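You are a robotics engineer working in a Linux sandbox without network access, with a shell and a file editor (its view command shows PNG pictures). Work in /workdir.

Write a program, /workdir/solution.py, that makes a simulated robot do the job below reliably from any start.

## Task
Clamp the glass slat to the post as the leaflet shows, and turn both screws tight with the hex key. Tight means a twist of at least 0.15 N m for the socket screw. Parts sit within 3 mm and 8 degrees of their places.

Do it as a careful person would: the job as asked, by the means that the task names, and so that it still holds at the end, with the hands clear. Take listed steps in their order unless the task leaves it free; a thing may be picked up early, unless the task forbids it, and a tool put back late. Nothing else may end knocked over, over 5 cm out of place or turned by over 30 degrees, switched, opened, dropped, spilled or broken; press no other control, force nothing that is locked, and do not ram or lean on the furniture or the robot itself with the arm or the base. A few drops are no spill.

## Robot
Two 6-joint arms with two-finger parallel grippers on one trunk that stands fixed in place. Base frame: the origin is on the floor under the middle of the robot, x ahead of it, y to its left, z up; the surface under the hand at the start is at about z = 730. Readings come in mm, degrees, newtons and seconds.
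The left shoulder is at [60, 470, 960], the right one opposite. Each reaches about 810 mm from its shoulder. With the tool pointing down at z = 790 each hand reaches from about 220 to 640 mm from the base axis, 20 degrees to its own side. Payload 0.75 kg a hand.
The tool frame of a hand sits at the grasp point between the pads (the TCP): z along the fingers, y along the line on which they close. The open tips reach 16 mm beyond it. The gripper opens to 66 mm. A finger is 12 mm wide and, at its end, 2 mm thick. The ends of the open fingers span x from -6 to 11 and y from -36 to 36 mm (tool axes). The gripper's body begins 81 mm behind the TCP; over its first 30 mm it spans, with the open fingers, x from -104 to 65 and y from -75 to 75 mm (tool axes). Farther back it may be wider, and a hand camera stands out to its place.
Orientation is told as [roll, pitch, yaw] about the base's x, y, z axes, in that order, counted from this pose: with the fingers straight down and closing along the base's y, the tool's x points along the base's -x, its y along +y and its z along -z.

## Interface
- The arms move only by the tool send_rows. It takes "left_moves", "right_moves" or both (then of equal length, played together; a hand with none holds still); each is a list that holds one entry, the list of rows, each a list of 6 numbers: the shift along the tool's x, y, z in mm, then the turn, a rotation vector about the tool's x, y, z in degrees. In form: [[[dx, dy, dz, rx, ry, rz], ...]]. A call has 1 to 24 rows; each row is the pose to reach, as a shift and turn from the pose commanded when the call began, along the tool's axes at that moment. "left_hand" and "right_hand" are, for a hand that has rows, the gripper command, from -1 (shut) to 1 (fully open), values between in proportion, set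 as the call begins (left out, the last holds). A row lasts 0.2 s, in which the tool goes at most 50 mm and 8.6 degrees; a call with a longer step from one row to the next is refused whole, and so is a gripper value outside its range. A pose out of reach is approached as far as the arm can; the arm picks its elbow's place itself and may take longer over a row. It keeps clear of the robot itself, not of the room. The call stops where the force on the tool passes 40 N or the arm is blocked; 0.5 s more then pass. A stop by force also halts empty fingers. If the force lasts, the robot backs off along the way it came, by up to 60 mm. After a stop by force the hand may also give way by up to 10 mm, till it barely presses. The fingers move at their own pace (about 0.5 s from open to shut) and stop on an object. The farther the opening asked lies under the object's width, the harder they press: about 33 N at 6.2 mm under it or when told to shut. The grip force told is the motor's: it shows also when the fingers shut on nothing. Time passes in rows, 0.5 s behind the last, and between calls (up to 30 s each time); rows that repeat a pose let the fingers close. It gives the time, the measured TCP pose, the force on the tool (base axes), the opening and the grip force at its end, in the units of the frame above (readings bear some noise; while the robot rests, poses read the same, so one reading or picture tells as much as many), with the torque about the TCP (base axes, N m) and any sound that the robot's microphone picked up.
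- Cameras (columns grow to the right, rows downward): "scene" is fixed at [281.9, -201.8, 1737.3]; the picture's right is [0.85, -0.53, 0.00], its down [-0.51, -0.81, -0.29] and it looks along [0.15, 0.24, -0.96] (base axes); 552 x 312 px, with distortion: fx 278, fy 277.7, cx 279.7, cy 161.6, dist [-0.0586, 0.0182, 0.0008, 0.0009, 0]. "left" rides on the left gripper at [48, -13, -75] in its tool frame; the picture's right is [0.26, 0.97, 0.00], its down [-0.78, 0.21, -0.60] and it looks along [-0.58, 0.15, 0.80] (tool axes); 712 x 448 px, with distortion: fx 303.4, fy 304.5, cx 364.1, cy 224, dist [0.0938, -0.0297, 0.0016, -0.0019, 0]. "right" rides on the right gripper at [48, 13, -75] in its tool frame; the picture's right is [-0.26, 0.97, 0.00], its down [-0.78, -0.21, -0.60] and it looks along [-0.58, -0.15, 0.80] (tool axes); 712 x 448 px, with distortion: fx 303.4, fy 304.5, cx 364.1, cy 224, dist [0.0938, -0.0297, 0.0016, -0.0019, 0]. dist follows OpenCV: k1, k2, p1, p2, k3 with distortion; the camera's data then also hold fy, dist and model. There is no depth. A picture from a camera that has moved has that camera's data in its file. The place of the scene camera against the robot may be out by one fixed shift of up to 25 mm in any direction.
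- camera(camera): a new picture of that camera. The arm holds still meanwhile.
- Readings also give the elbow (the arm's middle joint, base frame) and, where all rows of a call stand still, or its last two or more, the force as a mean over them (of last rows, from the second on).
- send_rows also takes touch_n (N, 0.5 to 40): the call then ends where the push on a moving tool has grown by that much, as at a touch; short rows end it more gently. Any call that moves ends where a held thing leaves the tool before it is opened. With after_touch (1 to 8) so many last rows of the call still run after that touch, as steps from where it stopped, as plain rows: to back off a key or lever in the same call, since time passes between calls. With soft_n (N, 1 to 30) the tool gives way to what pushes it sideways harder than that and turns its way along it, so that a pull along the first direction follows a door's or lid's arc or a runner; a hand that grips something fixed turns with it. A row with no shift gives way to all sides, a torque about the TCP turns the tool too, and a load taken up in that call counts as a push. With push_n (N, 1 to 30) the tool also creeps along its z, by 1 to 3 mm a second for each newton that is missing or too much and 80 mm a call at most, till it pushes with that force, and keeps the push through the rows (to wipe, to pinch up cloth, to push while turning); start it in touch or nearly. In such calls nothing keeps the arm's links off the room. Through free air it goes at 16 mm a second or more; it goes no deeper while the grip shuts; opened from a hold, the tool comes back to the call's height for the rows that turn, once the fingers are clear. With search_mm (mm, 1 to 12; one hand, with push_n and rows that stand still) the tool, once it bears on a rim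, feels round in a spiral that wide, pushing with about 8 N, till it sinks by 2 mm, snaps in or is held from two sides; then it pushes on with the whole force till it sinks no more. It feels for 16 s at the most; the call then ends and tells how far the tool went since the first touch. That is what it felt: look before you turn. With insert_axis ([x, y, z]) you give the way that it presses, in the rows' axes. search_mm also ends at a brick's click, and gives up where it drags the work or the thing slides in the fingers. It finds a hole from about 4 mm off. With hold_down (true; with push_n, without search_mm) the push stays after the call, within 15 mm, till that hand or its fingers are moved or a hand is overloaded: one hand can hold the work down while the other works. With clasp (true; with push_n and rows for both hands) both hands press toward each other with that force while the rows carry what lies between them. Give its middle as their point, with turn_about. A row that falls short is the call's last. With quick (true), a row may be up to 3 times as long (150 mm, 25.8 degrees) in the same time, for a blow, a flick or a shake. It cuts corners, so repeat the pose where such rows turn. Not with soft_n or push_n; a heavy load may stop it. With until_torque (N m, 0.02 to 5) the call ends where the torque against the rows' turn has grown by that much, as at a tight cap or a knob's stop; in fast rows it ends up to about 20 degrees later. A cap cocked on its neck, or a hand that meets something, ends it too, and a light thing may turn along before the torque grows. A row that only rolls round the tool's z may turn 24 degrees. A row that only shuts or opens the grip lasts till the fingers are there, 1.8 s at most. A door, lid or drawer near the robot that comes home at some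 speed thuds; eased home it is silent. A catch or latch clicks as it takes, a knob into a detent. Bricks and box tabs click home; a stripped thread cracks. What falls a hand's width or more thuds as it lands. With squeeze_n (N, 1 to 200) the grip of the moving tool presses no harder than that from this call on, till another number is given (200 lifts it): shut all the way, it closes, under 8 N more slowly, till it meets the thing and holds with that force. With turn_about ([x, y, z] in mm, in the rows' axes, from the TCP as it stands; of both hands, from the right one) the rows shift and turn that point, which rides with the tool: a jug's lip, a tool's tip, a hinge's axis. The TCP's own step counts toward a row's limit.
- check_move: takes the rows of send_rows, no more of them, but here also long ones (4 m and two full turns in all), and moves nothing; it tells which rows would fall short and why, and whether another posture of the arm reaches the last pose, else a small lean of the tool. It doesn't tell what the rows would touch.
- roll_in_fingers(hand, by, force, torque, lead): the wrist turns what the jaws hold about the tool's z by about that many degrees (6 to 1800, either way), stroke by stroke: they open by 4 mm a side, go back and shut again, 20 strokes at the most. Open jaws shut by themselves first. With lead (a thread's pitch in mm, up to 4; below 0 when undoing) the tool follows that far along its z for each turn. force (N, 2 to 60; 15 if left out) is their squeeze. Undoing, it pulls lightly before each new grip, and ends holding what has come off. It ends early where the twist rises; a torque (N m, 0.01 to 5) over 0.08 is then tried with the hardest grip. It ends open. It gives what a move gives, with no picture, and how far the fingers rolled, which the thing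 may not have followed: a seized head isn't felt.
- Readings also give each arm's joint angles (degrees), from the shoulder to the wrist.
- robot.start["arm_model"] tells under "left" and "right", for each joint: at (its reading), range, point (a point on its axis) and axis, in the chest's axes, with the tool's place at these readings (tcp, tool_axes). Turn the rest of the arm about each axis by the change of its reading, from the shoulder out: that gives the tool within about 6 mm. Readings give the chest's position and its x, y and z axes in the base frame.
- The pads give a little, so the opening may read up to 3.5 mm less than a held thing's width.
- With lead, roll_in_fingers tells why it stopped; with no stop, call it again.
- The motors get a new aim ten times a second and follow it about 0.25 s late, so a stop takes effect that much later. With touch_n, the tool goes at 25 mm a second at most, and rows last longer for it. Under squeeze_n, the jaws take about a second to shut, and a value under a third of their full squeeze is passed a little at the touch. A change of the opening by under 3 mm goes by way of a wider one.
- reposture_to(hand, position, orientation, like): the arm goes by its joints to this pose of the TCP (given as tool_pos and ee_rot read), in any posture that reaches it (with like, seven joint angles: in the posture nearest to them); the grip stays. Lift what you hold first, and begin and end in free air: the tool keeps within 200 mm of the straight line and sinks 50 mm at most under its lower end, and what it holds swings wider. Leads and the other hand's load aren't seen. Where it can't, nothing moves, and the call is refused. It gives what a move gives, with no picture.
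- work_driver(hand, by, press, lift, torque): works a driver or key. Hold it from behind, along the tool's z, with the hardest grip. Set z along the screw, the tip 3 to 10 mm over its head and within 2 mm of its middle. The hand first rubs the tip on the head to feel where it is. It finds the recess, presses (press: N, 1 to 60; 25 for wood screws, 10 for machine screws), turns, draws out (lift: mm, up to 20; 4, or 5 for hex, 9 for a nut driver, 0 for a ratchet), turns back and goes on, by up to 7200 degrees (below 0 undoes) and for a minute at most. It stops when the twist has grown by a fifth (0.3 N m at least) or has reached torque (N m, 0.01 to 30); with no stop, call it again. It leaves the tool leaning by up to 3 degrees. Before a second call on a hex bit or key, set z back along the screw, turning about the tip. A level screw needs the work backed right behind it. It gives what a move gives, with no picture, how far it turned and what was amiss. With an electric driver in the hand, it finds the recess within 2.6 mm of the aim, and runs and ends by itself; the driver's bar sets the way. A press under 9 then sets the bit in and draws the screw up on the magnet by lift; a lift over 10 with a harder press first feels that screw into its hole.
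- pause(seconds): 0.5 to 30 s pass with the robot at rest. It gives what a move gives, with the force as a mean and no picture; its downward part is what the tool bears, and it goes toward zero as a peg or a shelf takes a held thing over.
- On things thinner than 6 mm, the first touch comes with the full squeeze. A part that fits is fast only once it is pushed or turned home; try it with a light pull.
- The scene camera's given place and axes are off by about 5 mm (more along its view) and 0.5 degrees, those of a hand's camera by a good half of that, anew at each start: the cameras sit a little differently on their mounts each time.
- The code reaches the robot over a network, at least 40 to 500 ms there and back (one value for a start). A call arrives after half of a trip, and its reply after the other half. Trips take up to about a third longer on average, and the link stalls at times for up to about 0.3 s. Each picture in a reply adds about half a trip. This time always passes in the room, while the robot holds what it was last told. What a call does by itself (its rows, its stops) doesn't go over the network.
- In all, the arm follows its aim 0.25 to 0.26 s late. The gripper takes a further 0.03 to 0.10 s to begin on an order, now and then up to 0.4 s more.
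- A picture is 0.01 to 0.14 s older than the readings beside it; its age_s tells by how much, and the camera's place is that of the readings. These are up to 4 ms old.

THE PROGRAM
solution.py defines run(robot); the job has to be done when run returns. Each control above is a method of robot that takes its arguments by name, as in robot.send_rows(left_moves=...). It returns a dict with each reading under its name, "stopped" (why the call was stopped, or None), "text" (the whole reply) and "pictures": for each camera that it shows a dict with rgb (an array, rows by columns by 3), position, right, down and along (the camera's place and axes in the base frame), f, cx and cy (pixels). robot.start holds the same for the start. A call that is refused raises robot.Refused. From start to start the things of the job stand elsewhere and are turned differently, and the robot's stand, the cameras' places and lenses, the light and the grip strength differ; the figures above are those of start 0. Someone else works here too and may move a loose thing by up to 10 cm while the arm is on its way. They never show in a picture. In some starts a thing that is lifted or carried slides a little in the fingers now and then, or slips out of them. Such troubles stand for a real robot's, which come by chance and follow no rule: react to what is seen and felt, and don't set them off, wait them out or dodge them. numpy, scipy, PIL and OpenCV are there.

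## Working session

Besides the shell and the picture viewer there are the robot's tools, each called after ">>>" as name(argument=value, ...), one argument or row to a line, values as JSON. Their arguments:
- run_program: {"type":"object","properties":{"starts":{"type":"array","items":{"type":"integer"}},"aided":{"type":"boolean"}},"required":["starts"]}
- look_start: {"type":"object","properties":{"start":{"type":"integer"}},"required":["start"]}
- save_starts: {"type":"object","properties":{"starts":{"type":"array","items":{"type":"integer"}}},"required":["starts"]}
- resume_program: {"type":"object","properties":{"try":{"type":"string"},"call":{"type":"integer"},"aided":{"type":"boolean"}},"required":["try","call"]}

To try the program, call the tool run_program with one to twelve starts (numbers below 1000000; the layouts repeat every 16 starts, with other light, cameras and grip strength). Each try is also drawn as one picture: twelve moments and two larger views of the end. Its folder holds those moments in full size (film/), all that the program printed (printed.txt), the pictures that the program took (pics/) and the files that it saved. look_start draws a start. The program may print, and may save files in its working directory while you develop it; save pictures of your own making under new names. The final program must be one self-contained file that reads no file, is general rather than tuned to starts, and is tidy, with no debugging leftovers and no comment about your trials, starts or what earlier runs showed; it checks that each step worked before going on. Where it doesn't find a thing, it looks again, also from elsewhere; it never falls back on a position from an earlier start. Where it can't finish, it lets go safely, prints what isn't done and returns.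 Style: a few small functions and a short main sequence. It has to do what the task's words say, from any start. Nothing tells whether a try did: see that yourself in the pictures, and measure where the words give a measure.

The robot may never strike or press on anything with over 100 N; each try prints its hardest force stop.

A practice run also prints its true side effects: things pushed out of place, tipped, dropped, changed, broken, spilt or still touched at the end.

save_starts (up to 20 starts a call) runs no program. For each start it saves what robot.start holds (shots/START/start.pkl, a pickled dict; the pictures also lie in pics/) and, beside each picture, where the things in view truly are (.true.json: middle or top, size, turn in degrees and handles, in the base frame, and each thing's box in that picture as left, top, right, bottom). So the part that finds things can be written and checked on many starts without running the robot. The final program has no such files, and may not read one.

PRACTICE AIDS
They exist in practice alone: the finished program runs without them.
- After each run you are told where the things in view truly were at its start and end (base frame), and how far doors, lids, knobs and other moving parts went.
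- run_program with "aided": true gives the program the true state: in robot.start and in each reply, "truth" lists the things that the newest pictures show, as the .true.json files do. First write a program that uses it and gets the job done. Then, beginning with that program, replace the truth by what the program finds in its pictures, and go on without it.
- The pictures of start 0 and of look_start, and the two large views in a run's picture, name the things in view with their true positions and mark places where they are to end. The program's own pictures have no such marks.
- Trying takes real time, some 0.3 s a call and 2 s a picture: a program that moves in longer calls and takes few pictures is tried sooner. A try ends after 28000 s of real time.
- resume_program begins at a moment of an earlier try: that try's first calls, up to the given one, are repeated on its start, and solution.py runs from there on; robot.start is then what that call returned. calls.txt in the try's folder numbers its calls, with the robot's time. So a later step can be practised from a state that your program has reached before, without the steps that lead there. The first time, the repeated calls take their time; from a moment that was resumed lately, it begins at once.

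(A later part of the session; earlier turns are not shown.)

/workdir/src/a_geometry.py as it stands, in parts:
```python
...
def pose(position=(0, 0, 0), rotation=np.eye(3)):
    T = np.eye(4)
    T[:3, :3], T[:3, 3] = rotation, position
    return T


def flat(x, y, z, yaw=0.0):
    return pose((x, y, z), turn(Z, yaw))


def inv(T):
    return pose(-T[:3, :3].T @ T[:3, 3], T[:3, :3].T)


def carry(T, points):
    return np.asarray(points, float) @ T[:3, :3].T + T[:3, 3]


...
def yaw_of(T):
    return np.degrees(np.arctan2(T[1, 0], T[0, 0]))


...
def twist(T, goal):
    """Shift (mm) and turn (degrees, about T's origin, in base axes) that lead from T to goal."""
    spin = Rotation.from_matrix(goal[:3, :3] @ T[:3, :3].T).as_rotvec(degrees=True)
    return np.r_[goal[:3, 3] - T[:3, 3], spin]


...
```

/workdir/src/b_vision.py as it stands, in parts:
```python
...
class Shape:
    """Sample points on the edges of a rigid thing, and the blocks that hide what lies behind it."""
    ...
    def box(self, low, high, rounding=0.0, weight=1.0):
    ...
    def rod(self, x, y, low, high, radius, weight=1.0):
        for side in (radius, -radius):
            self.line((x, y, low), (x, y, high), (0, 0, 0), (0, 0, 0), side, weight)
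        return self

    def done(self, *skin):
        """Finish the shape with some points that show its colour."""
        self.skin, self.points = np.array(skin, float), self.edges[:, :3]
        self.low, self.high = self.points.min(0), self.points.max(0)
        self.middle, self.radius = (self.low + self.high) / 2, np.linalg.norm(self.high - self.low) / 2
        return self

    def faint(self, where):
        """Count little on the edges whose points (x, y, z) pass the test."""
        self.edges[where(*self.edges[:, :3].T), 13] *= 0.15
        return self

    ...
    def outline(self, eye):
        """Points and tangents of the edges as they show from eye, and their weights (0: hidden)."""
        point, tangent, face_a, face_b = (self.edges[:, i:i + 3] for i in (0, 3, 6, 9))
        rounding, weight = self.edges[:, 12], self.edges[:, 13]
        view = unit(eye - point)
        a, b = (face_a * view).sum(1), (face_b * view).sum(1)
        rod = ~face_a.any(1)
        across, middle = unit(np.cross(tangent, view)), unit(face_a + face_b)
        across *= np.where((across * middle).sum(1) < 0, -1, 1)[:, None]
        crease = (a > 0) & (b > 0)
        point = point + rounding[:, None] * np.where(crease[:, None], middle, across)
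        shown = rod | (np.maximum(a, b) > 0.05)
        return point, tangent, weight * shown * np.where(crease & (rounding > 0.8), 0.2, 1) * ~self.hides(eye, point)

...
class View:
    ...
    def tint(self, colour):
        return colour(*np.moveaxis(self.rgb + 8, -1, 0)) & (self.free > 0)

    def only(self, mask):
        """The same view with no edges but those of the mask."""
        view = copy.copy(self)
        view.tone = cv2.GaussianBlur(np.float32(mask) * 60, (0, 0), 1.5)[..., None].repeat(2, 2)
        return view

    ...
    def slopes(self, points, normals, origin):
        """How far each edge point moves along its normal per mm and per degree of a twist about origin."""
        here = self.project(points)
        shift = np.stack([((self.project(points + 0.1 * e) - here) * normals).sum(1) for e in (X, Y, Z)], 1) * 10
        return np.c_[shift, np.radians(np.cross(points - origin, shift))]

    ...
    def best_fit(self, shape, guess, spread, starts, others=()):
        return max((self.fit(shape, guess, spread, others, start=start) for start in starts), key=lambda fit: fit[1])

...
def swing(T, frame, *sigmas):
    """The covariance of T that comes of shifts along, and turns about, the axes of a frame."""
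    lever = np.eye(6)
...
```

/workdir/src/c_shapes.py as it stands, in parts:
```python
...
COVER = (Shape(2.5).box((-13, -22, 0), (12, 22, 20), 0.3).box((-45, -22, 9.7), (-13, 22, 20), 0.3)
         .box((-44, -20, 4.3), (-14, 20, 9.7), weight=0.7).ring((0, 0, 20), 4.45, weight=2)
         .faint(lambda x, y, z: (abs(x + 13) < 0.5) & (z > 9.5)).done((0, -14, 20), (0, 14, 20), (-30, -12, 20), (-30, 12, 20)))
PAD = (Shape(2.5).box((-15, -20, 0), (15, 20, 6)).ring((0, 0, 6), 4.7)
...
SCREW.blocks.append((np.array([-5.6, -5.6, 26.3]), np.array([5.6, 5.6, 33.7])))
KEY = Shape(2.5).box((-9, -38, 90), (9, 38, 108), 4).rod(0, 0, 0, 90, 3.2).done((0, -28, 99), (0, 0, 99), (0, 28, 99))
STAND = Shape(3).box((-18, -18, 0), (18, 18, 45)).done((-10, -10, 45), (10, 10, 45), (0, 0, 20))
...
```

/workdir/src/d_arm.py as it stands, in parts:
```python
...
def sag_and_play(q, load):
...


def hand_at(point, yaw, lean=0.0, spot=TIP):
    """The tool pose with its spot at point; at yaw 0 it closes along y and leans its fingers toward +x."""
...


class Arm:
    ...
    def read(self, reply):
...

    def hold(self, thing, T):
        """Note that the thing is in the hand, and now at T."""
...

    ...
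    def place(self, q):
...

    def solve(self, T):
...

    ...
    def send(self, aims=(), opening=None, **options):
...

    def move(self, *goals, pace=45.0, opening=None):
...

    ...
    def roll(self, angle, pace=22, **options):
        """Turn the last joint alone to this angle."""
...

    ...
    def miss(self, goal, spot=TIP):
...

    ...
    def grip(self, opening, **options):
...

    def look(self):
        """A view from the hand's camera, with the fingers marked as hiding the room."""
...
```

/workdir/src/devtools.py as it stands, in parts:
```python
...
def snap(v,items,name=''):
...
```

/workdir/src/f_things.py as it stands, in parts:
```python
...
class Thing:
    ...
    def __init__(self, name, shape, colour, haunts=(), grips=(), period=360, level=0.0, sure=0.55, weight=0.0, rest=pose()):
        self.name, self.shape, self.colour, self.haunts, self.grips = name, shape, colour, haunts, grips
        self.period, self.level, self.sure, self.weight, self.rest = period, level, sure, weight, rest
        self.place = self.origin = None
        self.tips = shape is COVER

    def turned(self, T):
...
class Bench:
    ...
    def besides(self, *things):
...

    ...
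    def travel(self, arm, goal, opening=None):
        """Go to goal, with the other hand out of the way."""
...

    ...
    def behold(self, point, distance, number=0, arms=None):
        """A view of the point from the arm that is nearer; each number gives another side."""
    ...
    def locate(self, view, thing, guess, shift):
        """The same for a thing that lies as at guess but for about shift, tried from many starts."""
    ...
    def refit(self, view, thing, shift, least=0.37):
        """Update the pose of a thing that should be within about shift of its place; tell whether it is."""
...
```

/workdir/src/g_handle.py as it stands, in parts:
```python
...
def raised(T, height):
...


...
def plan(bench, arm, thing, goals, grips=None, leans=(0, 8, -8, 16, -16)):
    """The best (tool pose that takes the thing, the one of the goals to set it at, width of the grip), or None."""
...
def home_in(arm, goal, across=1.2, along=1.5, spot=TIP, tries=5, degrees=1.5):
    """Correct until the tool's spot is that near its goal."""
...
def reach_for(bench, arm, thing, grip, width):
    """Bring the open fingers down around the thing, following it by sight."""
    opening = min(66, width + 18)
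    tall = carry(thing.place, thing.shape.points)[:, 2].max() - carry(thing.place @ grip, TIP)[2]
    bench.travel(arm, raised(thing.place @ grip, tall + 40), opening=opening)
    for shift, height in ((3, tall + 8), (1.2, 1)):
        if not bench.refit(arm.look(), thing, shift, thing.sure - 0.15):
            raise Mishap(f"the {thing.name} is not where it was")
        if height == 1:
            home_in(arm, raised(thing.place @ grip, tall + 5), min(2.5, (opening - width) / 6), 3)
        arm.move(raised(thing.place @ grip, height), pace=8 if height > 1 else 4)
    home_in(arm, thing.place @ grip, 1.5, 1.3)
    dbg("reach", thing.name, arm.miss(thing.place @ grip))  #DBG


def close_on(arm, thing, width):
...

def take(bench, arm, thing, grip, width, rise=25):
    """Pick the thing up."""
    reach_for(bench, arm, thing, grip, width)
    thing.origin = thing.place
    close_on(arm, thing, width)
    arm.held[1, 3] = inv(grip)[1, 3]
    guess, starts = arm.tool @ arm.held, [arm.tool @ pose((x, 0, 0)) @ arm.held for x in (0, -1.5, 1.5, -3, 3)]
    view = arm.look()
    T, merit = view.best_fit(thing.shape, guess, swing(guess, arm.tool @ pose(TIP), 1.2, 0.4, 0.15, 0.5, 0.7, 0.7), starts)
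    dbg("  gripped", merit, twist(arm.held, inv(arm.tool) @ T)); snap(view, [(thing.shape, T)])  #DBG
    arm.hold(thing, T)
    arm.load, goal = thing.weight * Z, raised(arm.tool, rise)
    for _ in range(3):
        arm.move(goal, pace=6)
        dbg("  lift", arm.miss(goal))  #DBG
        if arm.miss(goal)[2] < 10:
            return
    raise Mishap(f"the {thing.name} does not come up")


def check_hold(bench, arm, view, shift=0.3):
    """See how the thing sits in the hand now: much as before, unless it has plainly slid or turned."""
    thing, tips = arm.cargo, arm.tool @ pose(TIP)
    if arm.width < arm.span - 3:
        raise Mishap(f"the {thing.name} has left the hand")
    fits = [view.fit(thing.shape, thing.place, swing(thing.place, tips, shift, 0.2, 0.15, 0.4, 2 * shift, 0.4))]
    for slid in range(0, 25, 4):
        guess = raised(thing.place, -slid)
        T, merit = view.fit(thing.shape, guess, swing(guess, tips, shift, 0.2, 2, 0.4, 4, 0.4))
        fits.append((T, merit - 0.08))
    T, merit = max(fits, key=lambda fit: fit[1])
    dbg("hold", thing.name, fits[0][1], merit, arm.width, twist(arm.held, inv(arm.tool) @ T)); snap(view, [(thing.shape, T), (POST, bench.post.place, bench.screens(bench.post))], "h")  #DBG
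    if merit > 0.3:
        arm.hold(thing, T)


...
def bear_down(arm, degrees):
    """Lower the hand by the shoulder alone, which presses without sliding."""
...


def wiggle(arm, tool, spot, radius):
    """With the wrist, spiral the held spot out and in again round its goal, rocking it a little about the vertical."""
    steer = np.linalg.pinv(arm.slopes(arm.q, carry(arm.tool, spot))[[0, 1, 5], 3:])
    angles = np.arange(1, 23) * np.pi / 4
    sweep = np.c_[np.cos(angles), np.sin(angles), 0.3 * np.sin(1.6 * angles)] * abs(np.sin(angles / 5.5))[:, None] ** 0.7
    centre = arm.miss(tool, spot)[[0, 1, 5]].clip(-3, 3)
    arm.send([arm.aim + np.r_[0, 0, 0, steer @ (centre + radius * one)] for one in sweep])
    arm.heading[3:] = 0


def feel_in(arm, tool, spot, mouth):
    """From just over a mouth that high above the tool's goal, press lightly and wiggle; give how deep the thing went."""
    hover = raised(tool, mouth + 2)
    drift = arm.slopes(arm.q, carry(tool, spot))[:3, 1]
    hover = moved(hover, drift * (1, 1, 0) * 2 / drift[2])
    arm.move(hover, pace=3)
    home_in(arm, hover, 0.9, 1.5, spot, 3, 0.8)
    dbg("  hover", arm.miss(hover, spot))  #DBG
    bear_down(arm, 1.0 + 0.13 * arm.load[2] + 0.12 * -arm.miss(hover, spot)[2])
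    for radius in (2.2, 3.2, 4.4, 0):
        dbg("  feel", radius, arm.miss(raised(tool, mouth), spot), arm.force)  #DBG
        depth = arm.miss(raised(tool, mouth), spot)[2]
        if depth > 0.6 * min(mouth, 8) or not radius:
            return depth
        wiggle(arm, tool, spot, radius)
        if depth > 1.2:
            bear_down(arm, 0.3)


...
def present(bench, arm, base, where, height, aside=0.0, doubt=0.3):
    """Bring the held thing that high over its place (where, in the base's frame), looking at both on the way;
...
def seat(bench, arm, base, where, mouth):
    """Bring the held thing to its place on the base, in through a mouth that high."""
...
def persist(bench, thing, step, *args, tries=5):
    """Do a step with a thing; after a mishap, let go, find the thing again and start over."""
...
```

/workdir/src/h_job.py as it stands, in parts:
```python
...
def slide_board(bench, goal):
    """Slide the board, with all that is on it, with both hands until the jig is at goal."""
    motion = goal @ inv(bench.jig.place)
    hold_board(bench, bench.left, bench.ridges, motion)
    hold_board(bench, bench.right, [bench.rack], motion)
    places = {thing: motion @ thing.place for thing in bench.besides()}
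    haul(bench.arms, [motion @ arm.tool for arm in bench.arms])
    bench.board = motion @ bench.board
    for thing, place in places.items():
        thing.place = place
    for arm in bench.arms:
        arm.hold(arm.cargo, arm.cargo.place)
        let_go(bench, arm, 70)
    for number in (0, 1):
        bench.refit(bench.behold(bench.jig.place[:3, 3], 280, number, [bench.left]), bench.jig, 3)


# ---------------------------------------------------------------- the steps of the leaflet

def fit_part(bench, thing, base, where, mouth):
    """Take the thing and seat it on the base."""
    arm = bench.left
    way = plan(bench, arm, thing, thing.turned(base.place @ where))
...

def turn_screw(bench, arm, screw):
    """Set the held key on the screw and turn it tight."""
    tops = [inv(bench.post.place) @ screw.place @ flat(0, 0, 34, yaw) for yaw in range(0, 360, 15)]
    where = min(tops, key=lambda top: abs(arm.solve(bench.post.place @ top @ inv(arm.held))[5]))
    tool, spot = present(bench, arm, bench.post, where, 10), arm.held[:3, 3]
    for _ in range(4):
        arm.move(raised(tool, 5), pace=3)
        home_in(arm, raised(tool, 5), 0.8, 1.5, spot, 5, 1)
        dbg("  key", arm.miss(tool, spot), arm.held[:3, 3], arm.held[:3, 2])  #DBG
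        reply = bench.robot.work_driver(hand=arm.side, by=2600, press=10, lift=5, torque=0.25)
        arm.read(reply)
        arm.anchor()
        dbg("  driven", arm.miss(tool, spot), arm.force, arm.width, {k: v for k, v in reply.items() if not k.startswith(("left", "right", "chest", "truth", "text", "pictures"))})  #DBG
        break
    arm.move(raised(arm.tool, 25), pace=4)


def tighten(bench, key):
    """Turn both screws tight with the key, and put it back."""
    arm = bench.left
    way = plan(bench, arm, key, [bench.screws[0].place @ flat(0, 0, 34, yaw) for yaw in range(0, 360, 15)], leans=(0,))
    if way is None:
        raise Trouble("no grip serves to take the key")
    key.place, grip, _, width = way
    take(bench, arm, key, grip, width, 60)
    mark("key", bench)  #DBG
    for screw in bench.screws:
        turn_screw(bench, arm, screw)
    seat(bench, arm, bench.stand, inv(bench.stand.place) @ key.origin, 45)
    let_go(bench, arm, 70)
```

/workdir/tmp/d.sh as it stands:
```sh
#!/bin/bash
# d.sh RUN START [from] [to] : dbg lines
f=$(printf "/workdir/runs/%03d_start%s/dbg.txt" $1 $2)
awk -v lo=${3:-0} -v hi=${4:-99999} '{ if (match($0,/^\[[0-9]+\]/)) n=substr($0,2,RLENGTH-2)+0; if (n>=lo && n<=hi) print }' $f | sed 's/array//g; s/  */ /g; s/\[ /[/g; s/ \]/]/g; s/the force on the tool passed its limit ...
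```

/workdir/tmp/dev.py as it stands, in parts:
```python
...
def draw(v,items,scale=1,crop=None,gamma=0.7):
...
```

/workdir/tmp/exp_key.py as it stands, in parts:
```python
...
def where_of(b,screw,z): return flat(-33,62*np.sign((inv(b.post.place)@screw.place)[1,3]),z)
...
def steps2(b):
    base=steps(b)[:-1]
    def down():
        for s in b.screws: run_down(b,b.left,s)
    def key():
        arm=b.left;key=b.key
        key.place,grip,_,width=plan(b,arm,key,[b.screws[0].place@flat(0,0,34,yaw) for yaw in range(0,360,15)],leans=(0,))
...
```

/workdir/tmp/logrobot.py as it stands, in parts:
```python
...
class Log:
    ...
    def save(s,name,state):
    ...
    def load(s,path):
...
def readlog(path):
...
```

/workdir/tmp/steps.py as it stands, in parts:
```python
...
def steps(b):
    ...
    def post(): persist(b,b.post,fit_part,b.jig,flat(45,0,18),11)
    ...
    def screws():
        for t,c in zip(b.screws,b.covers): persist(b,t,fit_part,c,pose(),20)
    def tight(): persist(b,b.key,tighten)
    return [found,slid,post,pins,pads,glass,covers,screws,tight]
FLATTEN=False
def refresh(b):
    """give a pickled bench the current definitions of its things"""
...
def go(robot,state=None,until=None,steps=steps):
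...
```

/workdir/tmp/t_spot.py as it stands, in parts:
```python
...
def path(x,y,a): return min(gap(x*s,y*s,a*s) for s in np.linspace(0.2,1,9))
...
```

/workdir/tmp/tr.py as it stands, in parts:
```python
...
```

View /workdir/tmp/a.png

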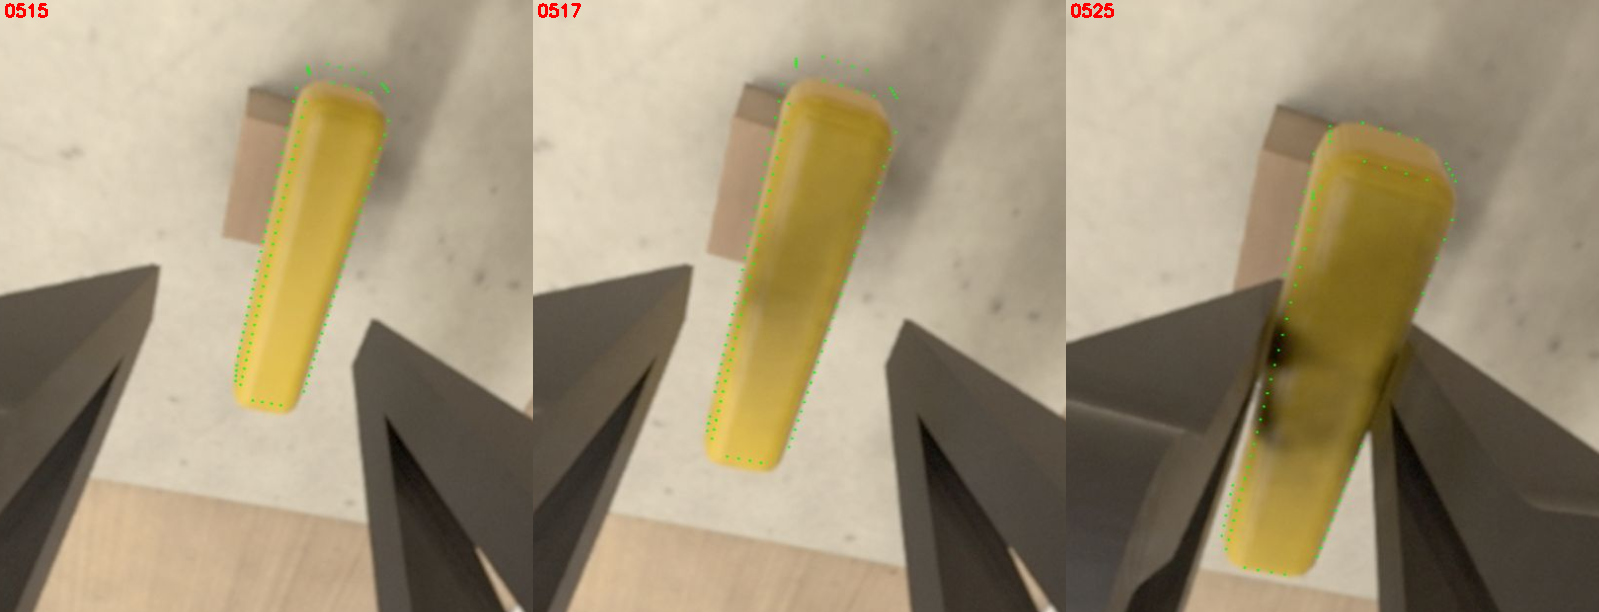

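```bash
cd /workdir; python3 - <<'E'
def sub(path,a,b,n=1):
    s=open(path).read(); assert a in s,(path,a); open(path,'w').write(s.replace(a,b) if n==0 else s.replace(a,b,n))
b='src/b_vision.py'; c='src/c_shapes.py'; g='src/g_handle.py'; h='src/h_job.py'
sub(b,'''    def faint(self, where):
        """Count little on the edges whose points (x, y, z) pass the test."""
        self.edges[where(*self.edges[:, :3].T), 13] *= 0.15
''','''    def weigh(self, factor, where):
        """Count so much more, or less, on the edges whose points (x, y, z) pass the test."""
        self.edges[where(*self.edges[:, :3].T), 13] *= factor
''')
sub(c,'.faint(lambda','.weigh(0.15, lambda')
sub(c,"KEY = Shape(2.5).box((-9, -38, 90), (9, 38, 108), 4).rod(0, 0, 0, 90, 3.2).done((0, -28, 99), (0, 0, 99), (0, 28, 99))",
"""KEY = (Shape(2.5).box((-9, -38, 90), (9, 38, 108), 4).rod(0, 0, 0, 90, 3.2).weigh(5, lambda x, y, z: abs(y) > 33.5)
       .done((0, -28, 99), (0, 0, 99), (0, 28, 99)))""")
s=open(g).read(); a=s.index('def take('); e=s.index('    arm.load, goal = thing.weight')
s=s[:a]+'''def take(bench, arm, thing, grip, width, rise=25, leeway=2.5):
    """Pick the thing up, gripping it anew where it sits farther than leeway from its place in the hand."""
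    reach_for(bench, arm, thing, grip, width)
    thing.origin = thing.place
    for attempt in range(3):
        close_on(arm, thing, width)
        arm.held[1, 3] = inv(grip)[1, 3]
        guess, starts = arm.tool @ arm.held, [arm.tool @ pose((x, 0, 0)) @ arm.held for x in (0, -1.5, 1.5, -3, 3)]
        view = arm.look()
        T, merit = view.best_fit(thing.shape, guess, swing(guess, arm.tool @ pose(TIP), 1.2, 0.4, 0.15, 0.5, 0.7, 0.7), starts)
        dbg("  gripped", merit, twist(arm.held, inv(arm.tool) @ T), (inv(arm.tool) @ T - inv(grip))[:3, 3]); snap(view, [(thing.shape, T)])  #DBG
        arm.hold(thing, T)
        if attempt == 2 or abs((arm.held - inv(grip))[0, 3]) < leeway:
            break
        arm.cargo = None
        arm.grip(min(66, width + 12))
        home_in(arm, thing.place @ grip, 0.6 * leeway, 1.3)
'''+s[e:]
open(g,'w').write(s)
sub(h,'''    for number in (0, 1):
        bench.refit(bench.behold(bench.jig.place[:3, 3], 280, number, [bench.left]), bench.jig, 3)
''','''    for number in (0, 1):
        bench.refit(bench.behold(bench.jig.place[:3, 3], 280, number, [bench.left]), bench.jig, 3)
    slip = bench.jig.place @ inv(places[bench.jig])
    bench.board = slip @ bench.board
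    for thing in bench.besides(bench.jig):
        thing.place = slip @ thing.place
''')
E
cat >> tmp/exp_key.py <<'E'
def recess(arm,tool,spot):
    steer=np.linalg.pinv(arm.slopes(arm.q,carry(arm.tool,spot))[:2,3:5]); steer=np.vstack([np.zeros((3,2)),steer,np.zeros((1,2))])
    last=arm.miss(tool,spot)[:2]; centre=arm.aim.copy(); centre[3:5]=(arm.q-sag_and_play(arm.q,arm.load)[0])[3:5]; centre+=steer@last
    slack=1.5; arm.heading[3:5]=0; last=0*last
    for half,radius in enumerate(np.arange(0.6,4,0.3)):
        share=np.arange(1,9)/8; ang=np.pi*(half+share)
        arm.send([centre+steer@((radius+slack)*np.array([np.cos(a),np.sin(a)]))+ROLL*62*(1-k if half%2 else k) for a,k in zip(ang,share)])
        m=arm.miss(tool,spot); dbg('  s',round(radius,1),round(slack,1),m[:3],arm.force[2],arm.torque)
        if m[2]>2: return True
        slack+=0.5*(radius-np.linalg.norm(m[:2]-last)/2); centre+=0.4*steer@((m[:2]+last)/2); last=m[:2]
    return False
def steps3(b):
    base=steps2(b)[:-1]
    def key():
        arm=b.left;key=b.key
        key.place,grip,_,width=plan(b,arm,key,[b.screws[0].place@flat(0,0,34,yaw) for yaw in range(0,360,15)],leans=(0,))
        take(b,arm,key,grip,width,60,1)
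    def tight():
        arm=b.left
        for screw in b.screws:
            for trial in range(3):
                w=where_of(b,screw,48); w=w@flat(0,0,0,152+arm.solve(b.post.place@w@inv(arm.held))[5])
                if trial==0: tool=present(b,arm,b.post,w,10)
                spot=arm.held[:3,3]
                arm.move(raised(tool,2.5),pace=3); home_in(arm,raised(tool,2.5),1.2,1.5,spot,4,3); dbg('hover',arm.miss(tool,spot),arm.q[5],spot)
                bear_down(arm,1.1+0.12*(-arm.miss(tool,spot)[2]-2.5)); dbg(' on',arm.miss(tool,spot)[:3],arm.force[2])
                if recess(arm,tool,spot) and trial==2:
                    bear_down(arm,0.4); q0=arm.q[5]
                    for k in range(14):
                        arm.roll(arm.aim[5]+12,6); dbg('  t',round(arm.q[5]-q0),arm.aim[5]-arm.q[5],arm.torque,arm.width,arm.miss(tool,spot)[:3])
                        if arm.torque<-0.35 or arm.torque>0.35: break
                    arm.roll(arm.aim[5]-6,6)
                arm.move(raised(arm.tool,14),pace=4); dbg(' up',arm.miss(tool,spot)[:3])
    return base+[key,tight]
E
cat > solution.py <<'E'
import sys; sys.path[:0]=['/workdir/tmp','/workdir/src']
from exp_key import *
def run(robot): go(robot,'037_start0/state_0511_down',steps=steps3)
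E
python3 -c "import solution"
```

```text
(no output)
```

>>> resume_program(
  try="037_start0",
  call=511,
  aided=true,
)

```text
start 0: the program ran to its end; ended at 1085 s after 118 calls; force stops 0; side effects: glass key is still touched; picture: runs/038_start0/film.png
truly, at the start (base frame, mm): clamp post middle [352.0, 10.0, 762.0], turned -90.0 degrees; glass slat middle [408.0, 225.0, 758.0], turned 0.0 degrees; safety pin middle [373.0, -194.0, 754.0], turned 137.0 degrees; rubber pad middle [338.0, 325.0, 753.0], turned -90.0 degrees; clamp cover middle [495.0, 374.0, 751.0], turned 139.0 degrees; safety pin middle [298.0, -214.0, 754.0], turned 16.0 degrees; rubber pad middle [408.0, 325.0, 753.0], turned -90.0 degrees; clamp cover middle [405.0, 393.0, 751.0], turned -45.0 degrees; socket screw middle [412.0, -358.0, 759.0], turned 58.0 degrees; socket screw middle [420.0, -183.0, 759.0], turned -8.0 degrees; hex key middle [523.0, -240.0, 796.0], turned -90.0 degrees; cream job board middle [463.0, 10.0, 758.0], turned -90.0 degrees; clamping jig middle [533.0, 10.0, 759.0], turned -90.0 degrees
truly, at the end (base frame, mm): clamp post middle [523.0, 337.0, 780.0], turned -90.0 degrees; glass slat middle [474.0, 337.0, 780.0], turned -90.0 degrees; clamp cover middle [502.0, 399.0, 790.0], turned -90.0 degrees; rubber pad middle [489.0, 276.0, 773.0], turned 89.0 degrees; clamp cover middle [502.0, 275.0, 790.0], turned -91.0 degrees; socket screw middle [519.0, 399.0, 791.0], turned 72.0 degrees; socket screw middle [519.0, 275.0, 791.0], turned 149.0 degrees; hex key middle [518.0, 400.0, 877.0], turned -81.0 degrees; clamping jig middle [507.0, 338.0, 759.0], turned -90.0 degrees; cream job board middle [439.0, 338.0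, 758.0], turned -90.0 degrees; cloth middle [552.0, -561.0, 741.0]
```

```bash
cd /workdir; W=130 tmp/d.sh 38 0 | grep -v "  off\|  open\|  width"; python3 tmp/tr.py 38 0 511 640 screw | cut -c1-160 | paste -sd' '
```

```text
[515] refit key 0.6 [7.2 -3.3 2.6]
[517] refit key 0.46 [-0.2 0.2 -0.85]
[523] reach key [1.38 0.04 0.55 -0.06 -0.17 -0.1]
[525] width 16.8 18
[526] gripped 0.56 [0.7 -0.15 0.07 -0.26 0.42 -0.87] [1.23 -0.15 -0.91]
[532] width 17.0 18
[533] gripped 0.57 [1.21 0.23 0.18 0.18 2. -0.23] [2.01 0.23 -0.62]
[537] width 16.9 18
[538] gripped 0.57 [0.81 -0.52 0.03 0.24 0.18 0.44] [2.66 -0.52 0.94]
[539] lift [-0.98 2.15 -12.24 0.6 1.1 0.18]
[539] MARK key
[543] hold key 0.55 0.55 16.9 [1.98 -0.01 0.1 0.15 1.38 -0.12]
[543] refit post 0.75 [-0.32 -1.07 -0.02]
[545] hold key 0.55 0.55 16.9 [0.35 0.08 0. -0.04 0.26 -0.03]
[545] refit post 0.74 [0.5 0.43 -0.]
[550] hover [2.76 -0.04 -1.16 -0.29 -0.67 -0.13] -151.85 [4.98 -0.45 103.24]
[551] on [2.55 0.95 0.43] 3.7
[552] s 0.6 1.5 [7.24 -0.21 0.27] 2.6 0.04
[553] s 0.9 -0.0 [-1.87 1.77 1.39] 3.8 -0.01
[554] s 1.2 -1.9 [2.22 2.32 1.44] 3.9 0.0
[555] s 1.5 -2.3 [-1.66 1.49 2.07] 10.3 -0.05
[556] up [0.44 1. -16.02]
[559] hover [-0.11 1.08 -1.34 0.15 0.05 0.] -151.62 [4.98 -0.45 103.24]
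[560] on [-1.61 1.54 1.64] 0.1
[561] s 0.6 1.5 [2.7 1.85 1.21] 2.5 -0.02
[562] s 0.9 1.0 [-1.12 1.96 2.58] 4.3 0.0
[563] up [0.03 4.41 -13.12]
[564] hover [0.13 -0.31 -1.65 0.21 -0.18 0.09] -151.28 [4.98 -0.45 103.24]
[565] on [0.02 -1.62 0.66] 8.3
[566] s 0.6 1.5 [2.51 -1.47 0.6] 6.1 0.06
[567] s 0.9 1.1 [-0.63 0.41 1.08] 9.2 -0.02
[568] s 1.2 0.6 [2.4 1.22 0.92] 11.0 0.03
[569] s 1.5 0.4 [-1.05 1.2 1.01] 6.1 0.0
[570] s 1.8 0.3 [2.38 0.98 1.1] 9.7 -0.01
[571] s 2.1 0.3 [-1.5 1.33 1.09] 6.8 -0.01
[572] s 2.4 0.4 [2.17 0.63 1.3] 10.4 0.06
[573] s 2.7 0.7 [-4.28 2.39 3.23] 5.3 0.02
[575] t 11 0.39 0.03 16.9 [-3.49 2.83 5.89]
[576] t 23 0.4 0.04 16.9 [-2.59 3.58 5.97]
[577] t 35 0.42 0.05 16.9 [-1.4 3.9 6.03]
[578] t 47 0.44 0.04 16.9 [-0.38 4.05 5.99]
[579] t 59 0.44 0.02 16.9 [0.76 4.21 6.26]
[580] t 72 0.16 0.04 16.9 [1.96 3.77 6.2]
[581] t 83 0.33 0.06 16.9 [2.96 3.31 6.16]
[582] t 95 0.33 0.06 16.9 [3.72 2.61 6.22]
[583] t 107 0.29 0.08 16.9 [4.31 1.55 6.16]
[584] t 120 0.23 0.05 16.9 [5.09 0.59 6.21]
[585] t 131 0.36 0.08 16.9 [5.1 -0.53 6.18]
[586] t 144 0.17 0.04 16.9 [5.08 -1.62 6.25]
[587] t 156 0.15 0.1 16.9 [5.03 -2.62 6.23]
[588] t 167 0.36 0.08 16.9 [4.53 -3.54 6.33]
[590] up [3.42 -4.55 -7.44]
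[594] hold key 0.41 0.47 16.9 [-6.56 -0.87 11.04 0.48 -4.12 -0.23]
[594] refit post 0.6 [0.45 0.76 0.25]
[596] hold key 0.55 0.55 16.9 [-0.35 -0.51 -0.02 0.23 -0.14 -0.03]
[596] refit post 0.67 [-0.21 0.16 -0.09]
[598] hover [0.88 -0.44 -2.09 0.02 -0.18 -0.15] -148.11 [-1.92 -1.83 114.25]
[599] on [2.53 -0.5 6.28] 0.0
[600] s 0.6 1.5 [1.2 0.53 7.24] -0.7 0.03
[601] up [-0.96 0.5 -10.]
[605] hover [1.05 0.16 -2.76 -0.17 0.23 0.04] -148.22 [-1.92 -1.83 114.25]
[606] on [5.85 -1.28 9.6] 2.2
[607] s 0.6 1.5 [2.06 0.27 11.84] 1.9 -0.02
[608] up [1. 1.11 -1.42]
[610] hover [1.06 0.24 -2.79 0.02 -0.18 -0.15] -148.21 [-1.92 -1.83 114.25]
[611] on [2.76 -0.74 6.87] 1.3
[612] s 0.6 1.5 [1.4 -0.1 7.74] -0.4 0.01
[614] t 12 0.31 -0.01 16.9 [0.69 0.64 9.33]
[615] t 23 0.7 0.0 16.9 [1.41 1.26 10.2]
[616] t 36 0.23 0.07 16.9 [1.91 1.44 10.96]
[617] t 48 0.5 0.02 16.9 [2.29 2.04 11.13]
[618] t 60 0.49 0.02 16.9 [2.39 2.7 11.01]
[619] t 72 0.39 0.02 16.9 [2.06 2.61 11.5]
[620] t 84 0.37 -0.01 16.9 [3.08 3.05 11.46]
[621] t 96 0.55 0.03 16.9 [3.36 3.91 11.75]
[622] t 108 0.44 0.04 16.9 [4.51 4.66 11.71]
[623] t 120 0.47 0.01 16.9 [3.91 4.42 12.61]
[624] t 132 0.55 0.01 16.9 [6.08 4.36 12.24]
[625] t 144 0.51 0.02 16.9 [5.05 4.16 12.08]
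[626] t 156 0.35 0.04 16.9 [7.03 3.85 12.41]
[627] t 168 0.36 -0.04 16.9 [6.6 3.86 12.45]
[629] up [5. 3.82 -2.89]
[629] MARK tight
[629] cpu 4.51
511 screw 519,399,791 y72 t0 | screw 518,275,791 y-34 t0 552 screw 518,275,791 y-36 t0 554 screw 518,275,791 y-71 t0 555 screw 518,275,791 y-64 t0 561 screw 518,275,791 y-75 t0 562 screw 518,275,791 y-56 t0 563 screw 518,275,791 y-54 t0 566 screw 518,275,791 y-103 t0 567 screw 518,275,791 y-44 t0 568 screw 518,275,791 y-100 t0 569 screw 518,275,791 y-41 t0 572 screw 518,275,791 y-94 t0 573 screw 518,275,791 y-47 t0 574 screw 518,275,791 y-48 t0 575 screw 518,275,791 y-60 t0 576 screw 518,275,791 y-72 t0 577 screw 518,275,791 y-84 t0 578 screw 518,275,791 y-96 t0 579 screw 518,275,791 y-108 t0 580 screw 518,275,791 y-120 t0 581 screw 518,275,791 y-132 t0 582 screw 518,275,791 y-144 t0 583 screw 518,275,791 y-156 t0 584 screw 518,275,791 y-168 t0 585 screw 518,275,791 y180 t0 586 screw 519,275,791 y168 t0 587 screw 519,275,791 y156 t0 588 screw 519,275,791 y144 t0 589 screw 519,275,791 y149 t0
```

```bash
cd /workdir; cat > tmp/views.py <<'E'
import sys,glob,pickle; sys.path[:0]=['/workdir/tmp','/workdir/src']
from steps import *
from logrobot import readlog
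from dev import draw,save
class Fake:
    def camera(s,camera): return s.o
def bench_of(state):
    f=Fake()
    class U(pickle.Unpickler):
        def persistent_load(_,i): return f
    b=U(open(glob.glob('/workdir/runs/'+state+'.pkl')[0],'rb')).load(); refresh(b); return b,f
def views(run,start,state,calls=None):
    "yield n, arm, view, truth for the pictures of a run"
    b,f=bench_of(state)
    for a in b.arms: a.cargo=None
    for n,name,k,o in readlog('/workdir/runs/%03d_start%s/log.pk'%(run,start)):
        if name=='camera' and k['camera']!='scene' and (calls is None or n in calls):
            a=b.left if k['camera']=='left' else b.right; f.o=o; yield n,b,a,a.look(),o.get('truth')
        elif 'left_tool_pos' in o and 'left_moment' in o:
            for a in b.arms: a.read(o)
E
cat > tmp/keyfit.py <<'E'
from views import *
V=[(n,a.tool.copy(),v) for n,b,a,v,t in views(38,0,'037_start0/state_0511_down',(515,517,526,538,543,594))]
grip=hand_at((0,-TIP[0],87),90)
def shape(L,W,r):
    s=Shape(2.5).box((-W,-L,90),(W,L,108),r).weigh(5,lambda x,y,z:abs(y)>L-r-.5); return s.done((0,0,99))
ims=[]
for L,W,r in ((38,9,4),(38,9,3),(38,9,5),(38,9,2)):
    S=shape(L,W,r); out=[]
    for n,tool,v in V[2:]:
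        g=tool@inv(grip)
        for vv in (v,v.only(v.tint(is_yellow)))[:1]:
            T,m=vv.best_fit(S,g,swing(g,tool@pose(TIP),2,.4,1,.3,.2,1),[tool@pose((x,0,0))@inv(grip) for x in (-3,0,3)])
            out.append((round(m,2),*np.round((inv(tool)@T-inv(grip))[:3,3],1)))
        if r==4 and n in(526,543): ims.append(draw(v,[(S,T)],4,(300,60,450,320)))
    print(L,W,r,[tuple(map(float,o)) for o in out])
save(ims,2)
E
python3 tmp/keyfit.py
```

```text
38 9 4 [(0.55, 0.3, -0.1, -0.6), (0.64, 0.1, 0.1, 2.0), (0.63, -0.4, 0.3, 3.0), (0.61, 1.9, -0.4, -0.2)]
38 9 3 [(0.49, 0.2, -0.4, 0.1), (0.54, 0.0, 0.2, 2.5), (0.61, 0.7, 0.4, 2.7), (0.47, 1.9, 0.3, 0.4)]
38 9 5 [(0.67, -2.1, 0.2, 0.9), (0.67, 0.4, 0.1, 1.1), (0.62, -0.1, 0.3, 2.2), (0.58, 2.3, -0.1, -1.0)]
38 9 2 [(0.53, -2.4, -0.3, -0.3), (0.56, -0.2, 0.0, 3.3), (0.57, 3.1, -0.1, 1.2), (0.5, -0.3, 0.1, 2.6)]
```

View /workdir/tmp/a.png

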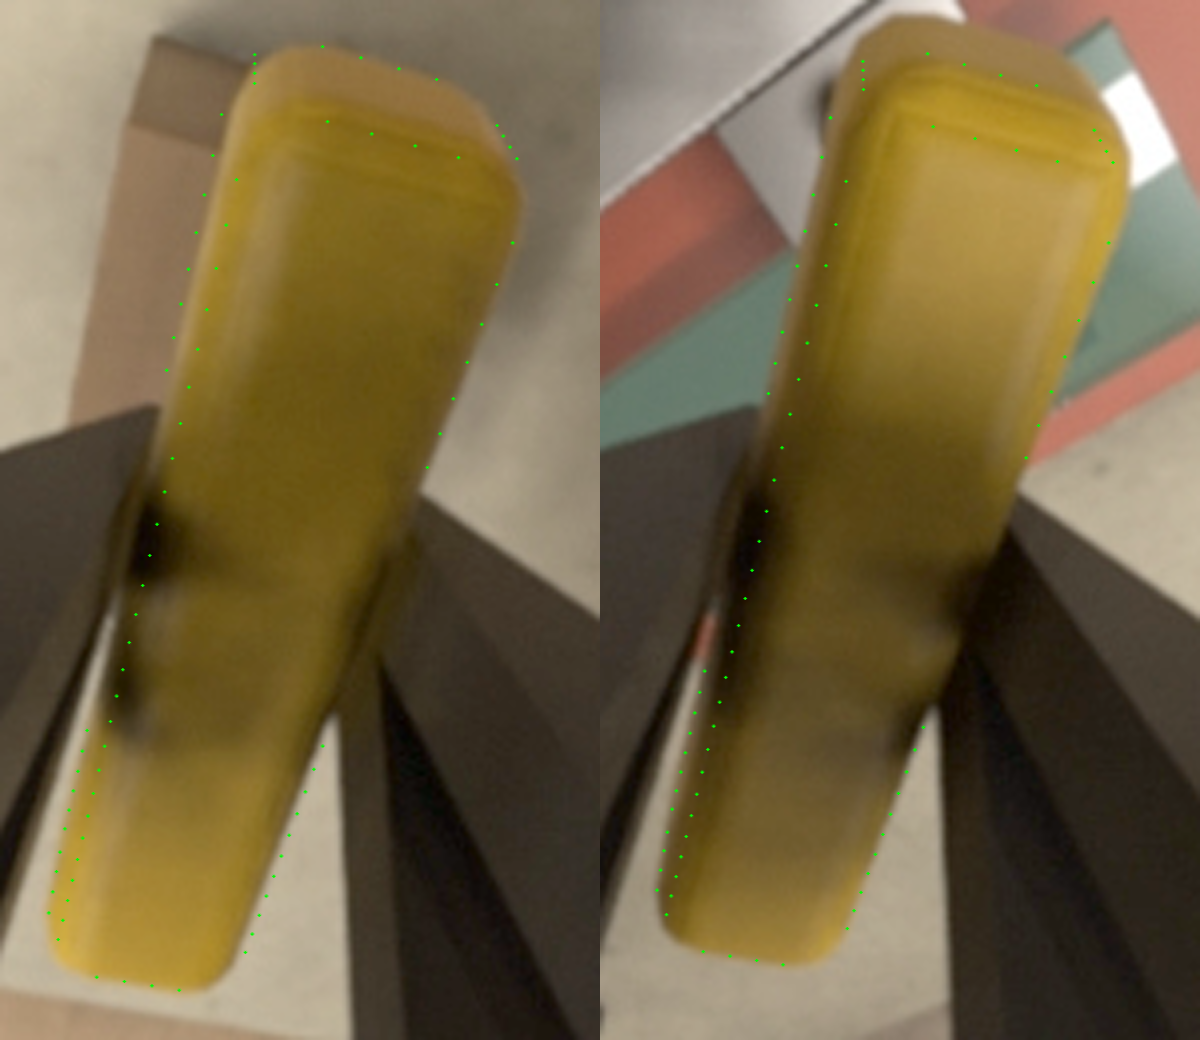

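```bash
cd /workdir; python3 - <<'E'
def sub(path,a,b,n=1):
    s=open(path).read(); assert a in s,(path,a); open(path,'w').write(s.replace(a,b) if n==0 else s.replace(a,b,n))
sub('src/b_vision.py',"np.where(crease & (rounding > 0.8), 0.2, 1)","np.interp(crease * rounding, (0.5, 1.5, 3, 3.5), (1, 0.2, 0.2, 0))")
sub('tmp/keyfit.py',"2,.4,1,.3,.2,1)","2,.4,1,.3,.2,3)")
sub('tmp/keyfit.py',"*np.round((inv(tool)@T-inv(grip))[:3,3],1)))","*np.round((inv(tool)@T-inv(grip))[:3,3],1),round(twist(inv(grip),inv(tool)@T)[5],1)))")
sub('tmp/keyfit.py',"((38,9,4),(38,9,3),(38,9,5),(38,9,2))","((38,9,4),(38,9,3.6),(38,9,5),(38,9,6))")
E
python3 tmp/keyfit.py; cat > tmp/keyfit2.py <<'E'
from views import *
for run,calls in ((38,(515,517)),(37,(515,517)),(36,(468,470)),(35,(439,441))):
  for n,b,a,v,t in views(run,0,'037_start0/state_0511_down',calls):
    if n==calls[0]: g=b.key.place
    g,m=b.locate(v,b.key,g,3 if n==calls[0] else 1.2); print(run,n,round(m,2),g[:3,3],round(yaw_of(g),1))
E
python3 tmp/keyfit2.py
```

```text
38 9 4 [(0.61, 0.3, -0.1, -0.6, -0.7), (0.7, 0.1, 0.1, 1.9, -0.6), (0.64, 1.2, 0.3, 1.6, -0.5), (0.64, 1.9, -0.5, -0.2, -0.7)]
38 9 3.6 [(0.6, 0.2, -0.1, -0.2, -0.7), (0.67, 0.1, 0.2, 2.2, -0.3), (0.66, 1.0, 0.3, 2.1, -0.5), (0.58, 0.1, 0.6, 1.5, 0.2)]
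38 9 5 [(0.72, -2.1, 0.2, 0.9, -0.2), (0.72, 0.4, 0.1, 1.1, -0.5), (0.66, 1.8, 0.2, 0.6, -0.5), (0.63, 2.3, -0.0, -1.1, -1.2)]
38 9 6 [(0.74, 0.2, 0.0, -1.5, -0.2), (0.74, 0.7, 0.0, 0.4, -0.4), (0.74, 2.4, 0.1, -0.4, -0.4), (0.67, 2.4, -0.2, -1.5, 0.0)]
38 515 0.65 [496.29  90.75 741.97] 1.8
38 517 0.48 [496.13  90.92 741.96] 1.0
37 515 0.65 [496.31  90.88 741.97] 1.9
37 517 0.54 [496.49  90.94 741.95] 1.8
36 468 0.66 [496.3   91.02 741.98] 1.9
36 470 0.66 [496.17  91.09 741.96] 0.9
35 439 0.62 [496.28  90.92 741.97] 1.8
35 441 0.51 [496.05  90.86 741.96] 0.9
```

```bash
cd /workdir; python3 - <<'E'
def sub(path,a,b,n=1):
    s=open(path).read(); assert a in s,(path,a); open(path,'w').write(s.replace(a,b) if n==0 else s.replace(a,b,n))
b='src/b_vision.py'; c='src/c_shapes.py'; f='src/f_things.py'; g='src/g_handle.py'; h='src/h_job.py'
sub(c,"(9, 38, 108), 4).rod(0, 0, 0, 90, 3.2).weigh(5, lambda x, y, z: abs(y) > 33.5)","(9, 38, 108), 5.5).rod(0, 0, 0, 90, 3.2).weigh(5, lambda x, y, z: abs(y) > 32.2)")
sub(f,"        self.tips = shape is COVER\n","        self.tips, self.rocks = shape is COVER, 0.07 if shape is KEY else 1\n")
sub(g,"1.2, 0.4, 0.15, 0.5, 0.7, 0.7), starts)","1.2, 0.4, 0.15, 0.5 * thing.rocks, 0.7 * thing.rocks, 0.7), starts)")
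sub(g,"shift, 0.2, 0.15, 0.4, 2 * shift, 0.4))]","shift, 0.2, 0.15, 0.4 * thing.rocks, 2 * shift * thing.rocks, 0.4))]")
sub(g,"shift, 0.2, 2, 0.4, 4, 0.4))","shift, 0.2, 2, 0.4 * thing.rocks, 4 * thing.rocks, 0.4))")
sub(g,"    home_in(arm, thing.place @ grip, 1.5, 1.3)\n","    home_in(arm, thing.place @ grip, *((0.8, 1.3, TIP, 7, 0.7) if thing.shape is KEY else (1.5, 1.3)))\n")
sub(g,"def wiggle(arm, tool, spot, radius):","def wiggle(arm, tool, spot, radius, rock=0.0):")
sub(g,"arm.send([arm.aim + np.r_[0, 0, 0, steer @ (centre + radius * one)] for one in sweep])",
 "arm.send([arm.aim + np.r_[0, 0, 0, steer @ (centre + radius * one)] + ROLL * rock * np.sin(angle * 4 / 11)\n              for one, angle in zip(sweep, angles)])")
sub(g,"def feel_in(arm, tool, spot, mouth):","def feel_in(arm, tool, spot, mouth, rock=0.0):")
sub(g,"        wiggle(arm, tool, spot, radius)\n","        wiggle(arm, tool, spot, radius, rock)\n")
s=open(h).read(); a=s.index('def turn_screw('); e=s.index('def tighten(')
s=s[:a]+'''def over(bench, arm, screw, height, held):
    """The place that high over the screw's hole, in the post's frame, turned so that the last joint is wound back."""
    where = flat(-33, 62 * np.sign(carry(inv(bench.post.place), screw.place[:3, 3])[1]), height)
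    return where @ flat(0, 0, 0, STROKE + arm.solve(bench.post.place @ where @ inv(held))[5])


def run_down(bench, screw):
    """Spin the screw down with a light grip."""
    arm, spot = bench.left, TIP * Z
    grip = hand_at((0, 0, 0), 0, spot=spot)
    where = over(bench, arm, screw, 44, inv(grip)) @ grip
    bench.travel(arm, raised(bench.post.place @ where, 35), opening=24)
    bench.refit(arm.look(), bench.post, 1)
    tool = bench.post.place @ where
    arm.move(raised(tool, 14), pace=8)
    home_in(arm, raised(tool, 14), 1.5, 2, spot)
    arm.move(tool, pace=3)
    for _ in range(6):
        home_in(arm, tool, 0.9, 1.2, spot, 5, 3)
        arm.grip(0, squeeze_n=5)
        arm.roll(STROKE)
        dbg("  rolled", arm.miss(tool, spot)[:3], arm.width, arm.torque)  #DBG
        arm.grip(24)
        arm.roll(-STROKE)
    arm.move(raised(tool, 40), pace=5)


def turn_screw(bench, arm, screw):
    """Set the held key in the screw and turn it tight."""
    tool, spot = present(bench, arm, bench.post, over(bench, arm, screw, 43, arm.held), 15), arm.held[:3, 3]
    for _ in range(5):
        if feel_in(arm, tool, spot, 5, 28) > 1:
            bear_down(arm, 0.4)
            try:
                arm.roll(STROKE, 8, until_torque=0.12)
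                dbg("  stroke", arm.miss(tool, spot)[:3], arm.torque)  #DBG
            except Mishap as m:
                dbg("  stop", m, arm.q[5], arm.torque)  #DBG
                bear_down(arm, 0.6)
                for k in range(25):
                    arm.roll(arm.aim[5] + 5, 3)
                    dbg("  t", arm.q[5], arm.aim[5] - arm.q[5], arm.torque, arm.width, arm.miss(tool, spot)[:3])  #DBG
                    if arm.torque > 0.35 or arm.q[5] > 160:
                        break
                if arm.torque > 0.35:
                    arm.roll(arm.aim[5] - 5, 3)
                    dbg("  back", arm.q[5], arm.torque)  #DBG
                    arm.move(raised(arm.tool, 25), pace=4)
                    return
        arm.move(raised(arm.tool, 14), pace=4)
        arm.roll(-STROKE)


'''+s[e:]
s=s.replace("take(bench, arm, key, grip, width, 60)","take(bench, arm, key, grip, width, 60, 1.8)")
s=s.replace("# ---------------------------------------------------------------- the steps of the leaflet\n","# ---------------------------------------------------------------- the steps of the leaflet\n\nSTROKE = 152                                                # degrees either way that the last joint is turned\n\n")
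s=s.replace("    seat(bench, arm, bench.stand, inv(bench.stand.place) @ key.origin, 45)\n","    bench.stand.place = flat(*key.origin[:3, 3], yaw_of(bench.stand.place))\n    seat(bench, arm, bench.stand, inv(bench.stand.place) @ key.origin, 45)\n")
open(h,'w').write(s)
t='tmp/steps.py'
sub(t,"    def tight(): persist(b,b.key,tighten)\n    return [found,slid,post,pins,pads,glass,covers,screws,tight]","    def down():\n        for t in b.screws: run_down(b,t)\n    def tight(): persist(b,b.key,tighten)\n    return [found,slid,post,pins,pads,glass,covers,screws,down,tight]")
E
cat > solution.py <<'E'
import sys; sys.path[:0]=['/workdir/tmp','/workdir/src']
from steps import *
def run(robot): go(robot,'037_start0/state_0511_down')
E
python3 -c "import solution"
```

```text
(no output)
```

>>> resume_program(
  try="037_start0",
  call=511,
  aided=true,
)

```text
start 0: the program ran to its end; ended at 1049 s after 79 calls; force stops 0; side effects: none; picture: runs/039_start0/film.png
truly, at the start (base frame, mm): clamp post middle [352.0, 10.0, 762.0], turned -90.0 degrees; glass slat middle [408.0, 225.0, 758.0], turned 0.0 degrees; safety pin middle [373.0, -194.0, 754.0], turned 137.0 degrees; rubber pad middle [338.0, 325.0, 753.0], turned -90.0 degrees; clamp cover middle [495.0, 374.0, 751.0], turned 139.0 degrees; safety pin middle [298.0, -214.0, 754.0], turned 16.0 degrees; rubber pad middle [408.0, 325.0, 753.0], turned -90.0 degrees; clamp cover middle [405.0, 393.0, 751.0], turned -45.0 degrees; socket screw middle [412.0, -358.0, 759.0], turned 58.0 degrees; socket screw middle [420.0, -183.0, 759.0], turned -8.0 degrees; hex key middle [523.0, -240.0, 796.0], turned -90.0 degrees; cream job board middle [463.0, 10.0, 758.0], turned -90.0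 degrees; clamping jig middle [533.0, 10.0, 759.0], turned -90.0 degrees
truly, at the end (base frame, mm): clamp post middle [523.0, 337.0, 780.0], turned -90.0 degrees; glass slat middle [474.0, 337.0, 780.0], turned -90.0 degrees; clamp cover middle [502.0, 399.0, 790.0], turned -90.0 degrees; hex key middle [498.0, 87.0, 796.0], turned -90.0 degrees; clamping jig middle [508.0, 337.0, 759.0], turned -90.0 degrees; cream job board middle [439.0, 338.0, 758.0], turned -90.0 degrees; leaflet middle [799.0, -53.0, 863.0], turned -84.0 degrees; cloth middle [552.0, -561.0, 741.0]
```

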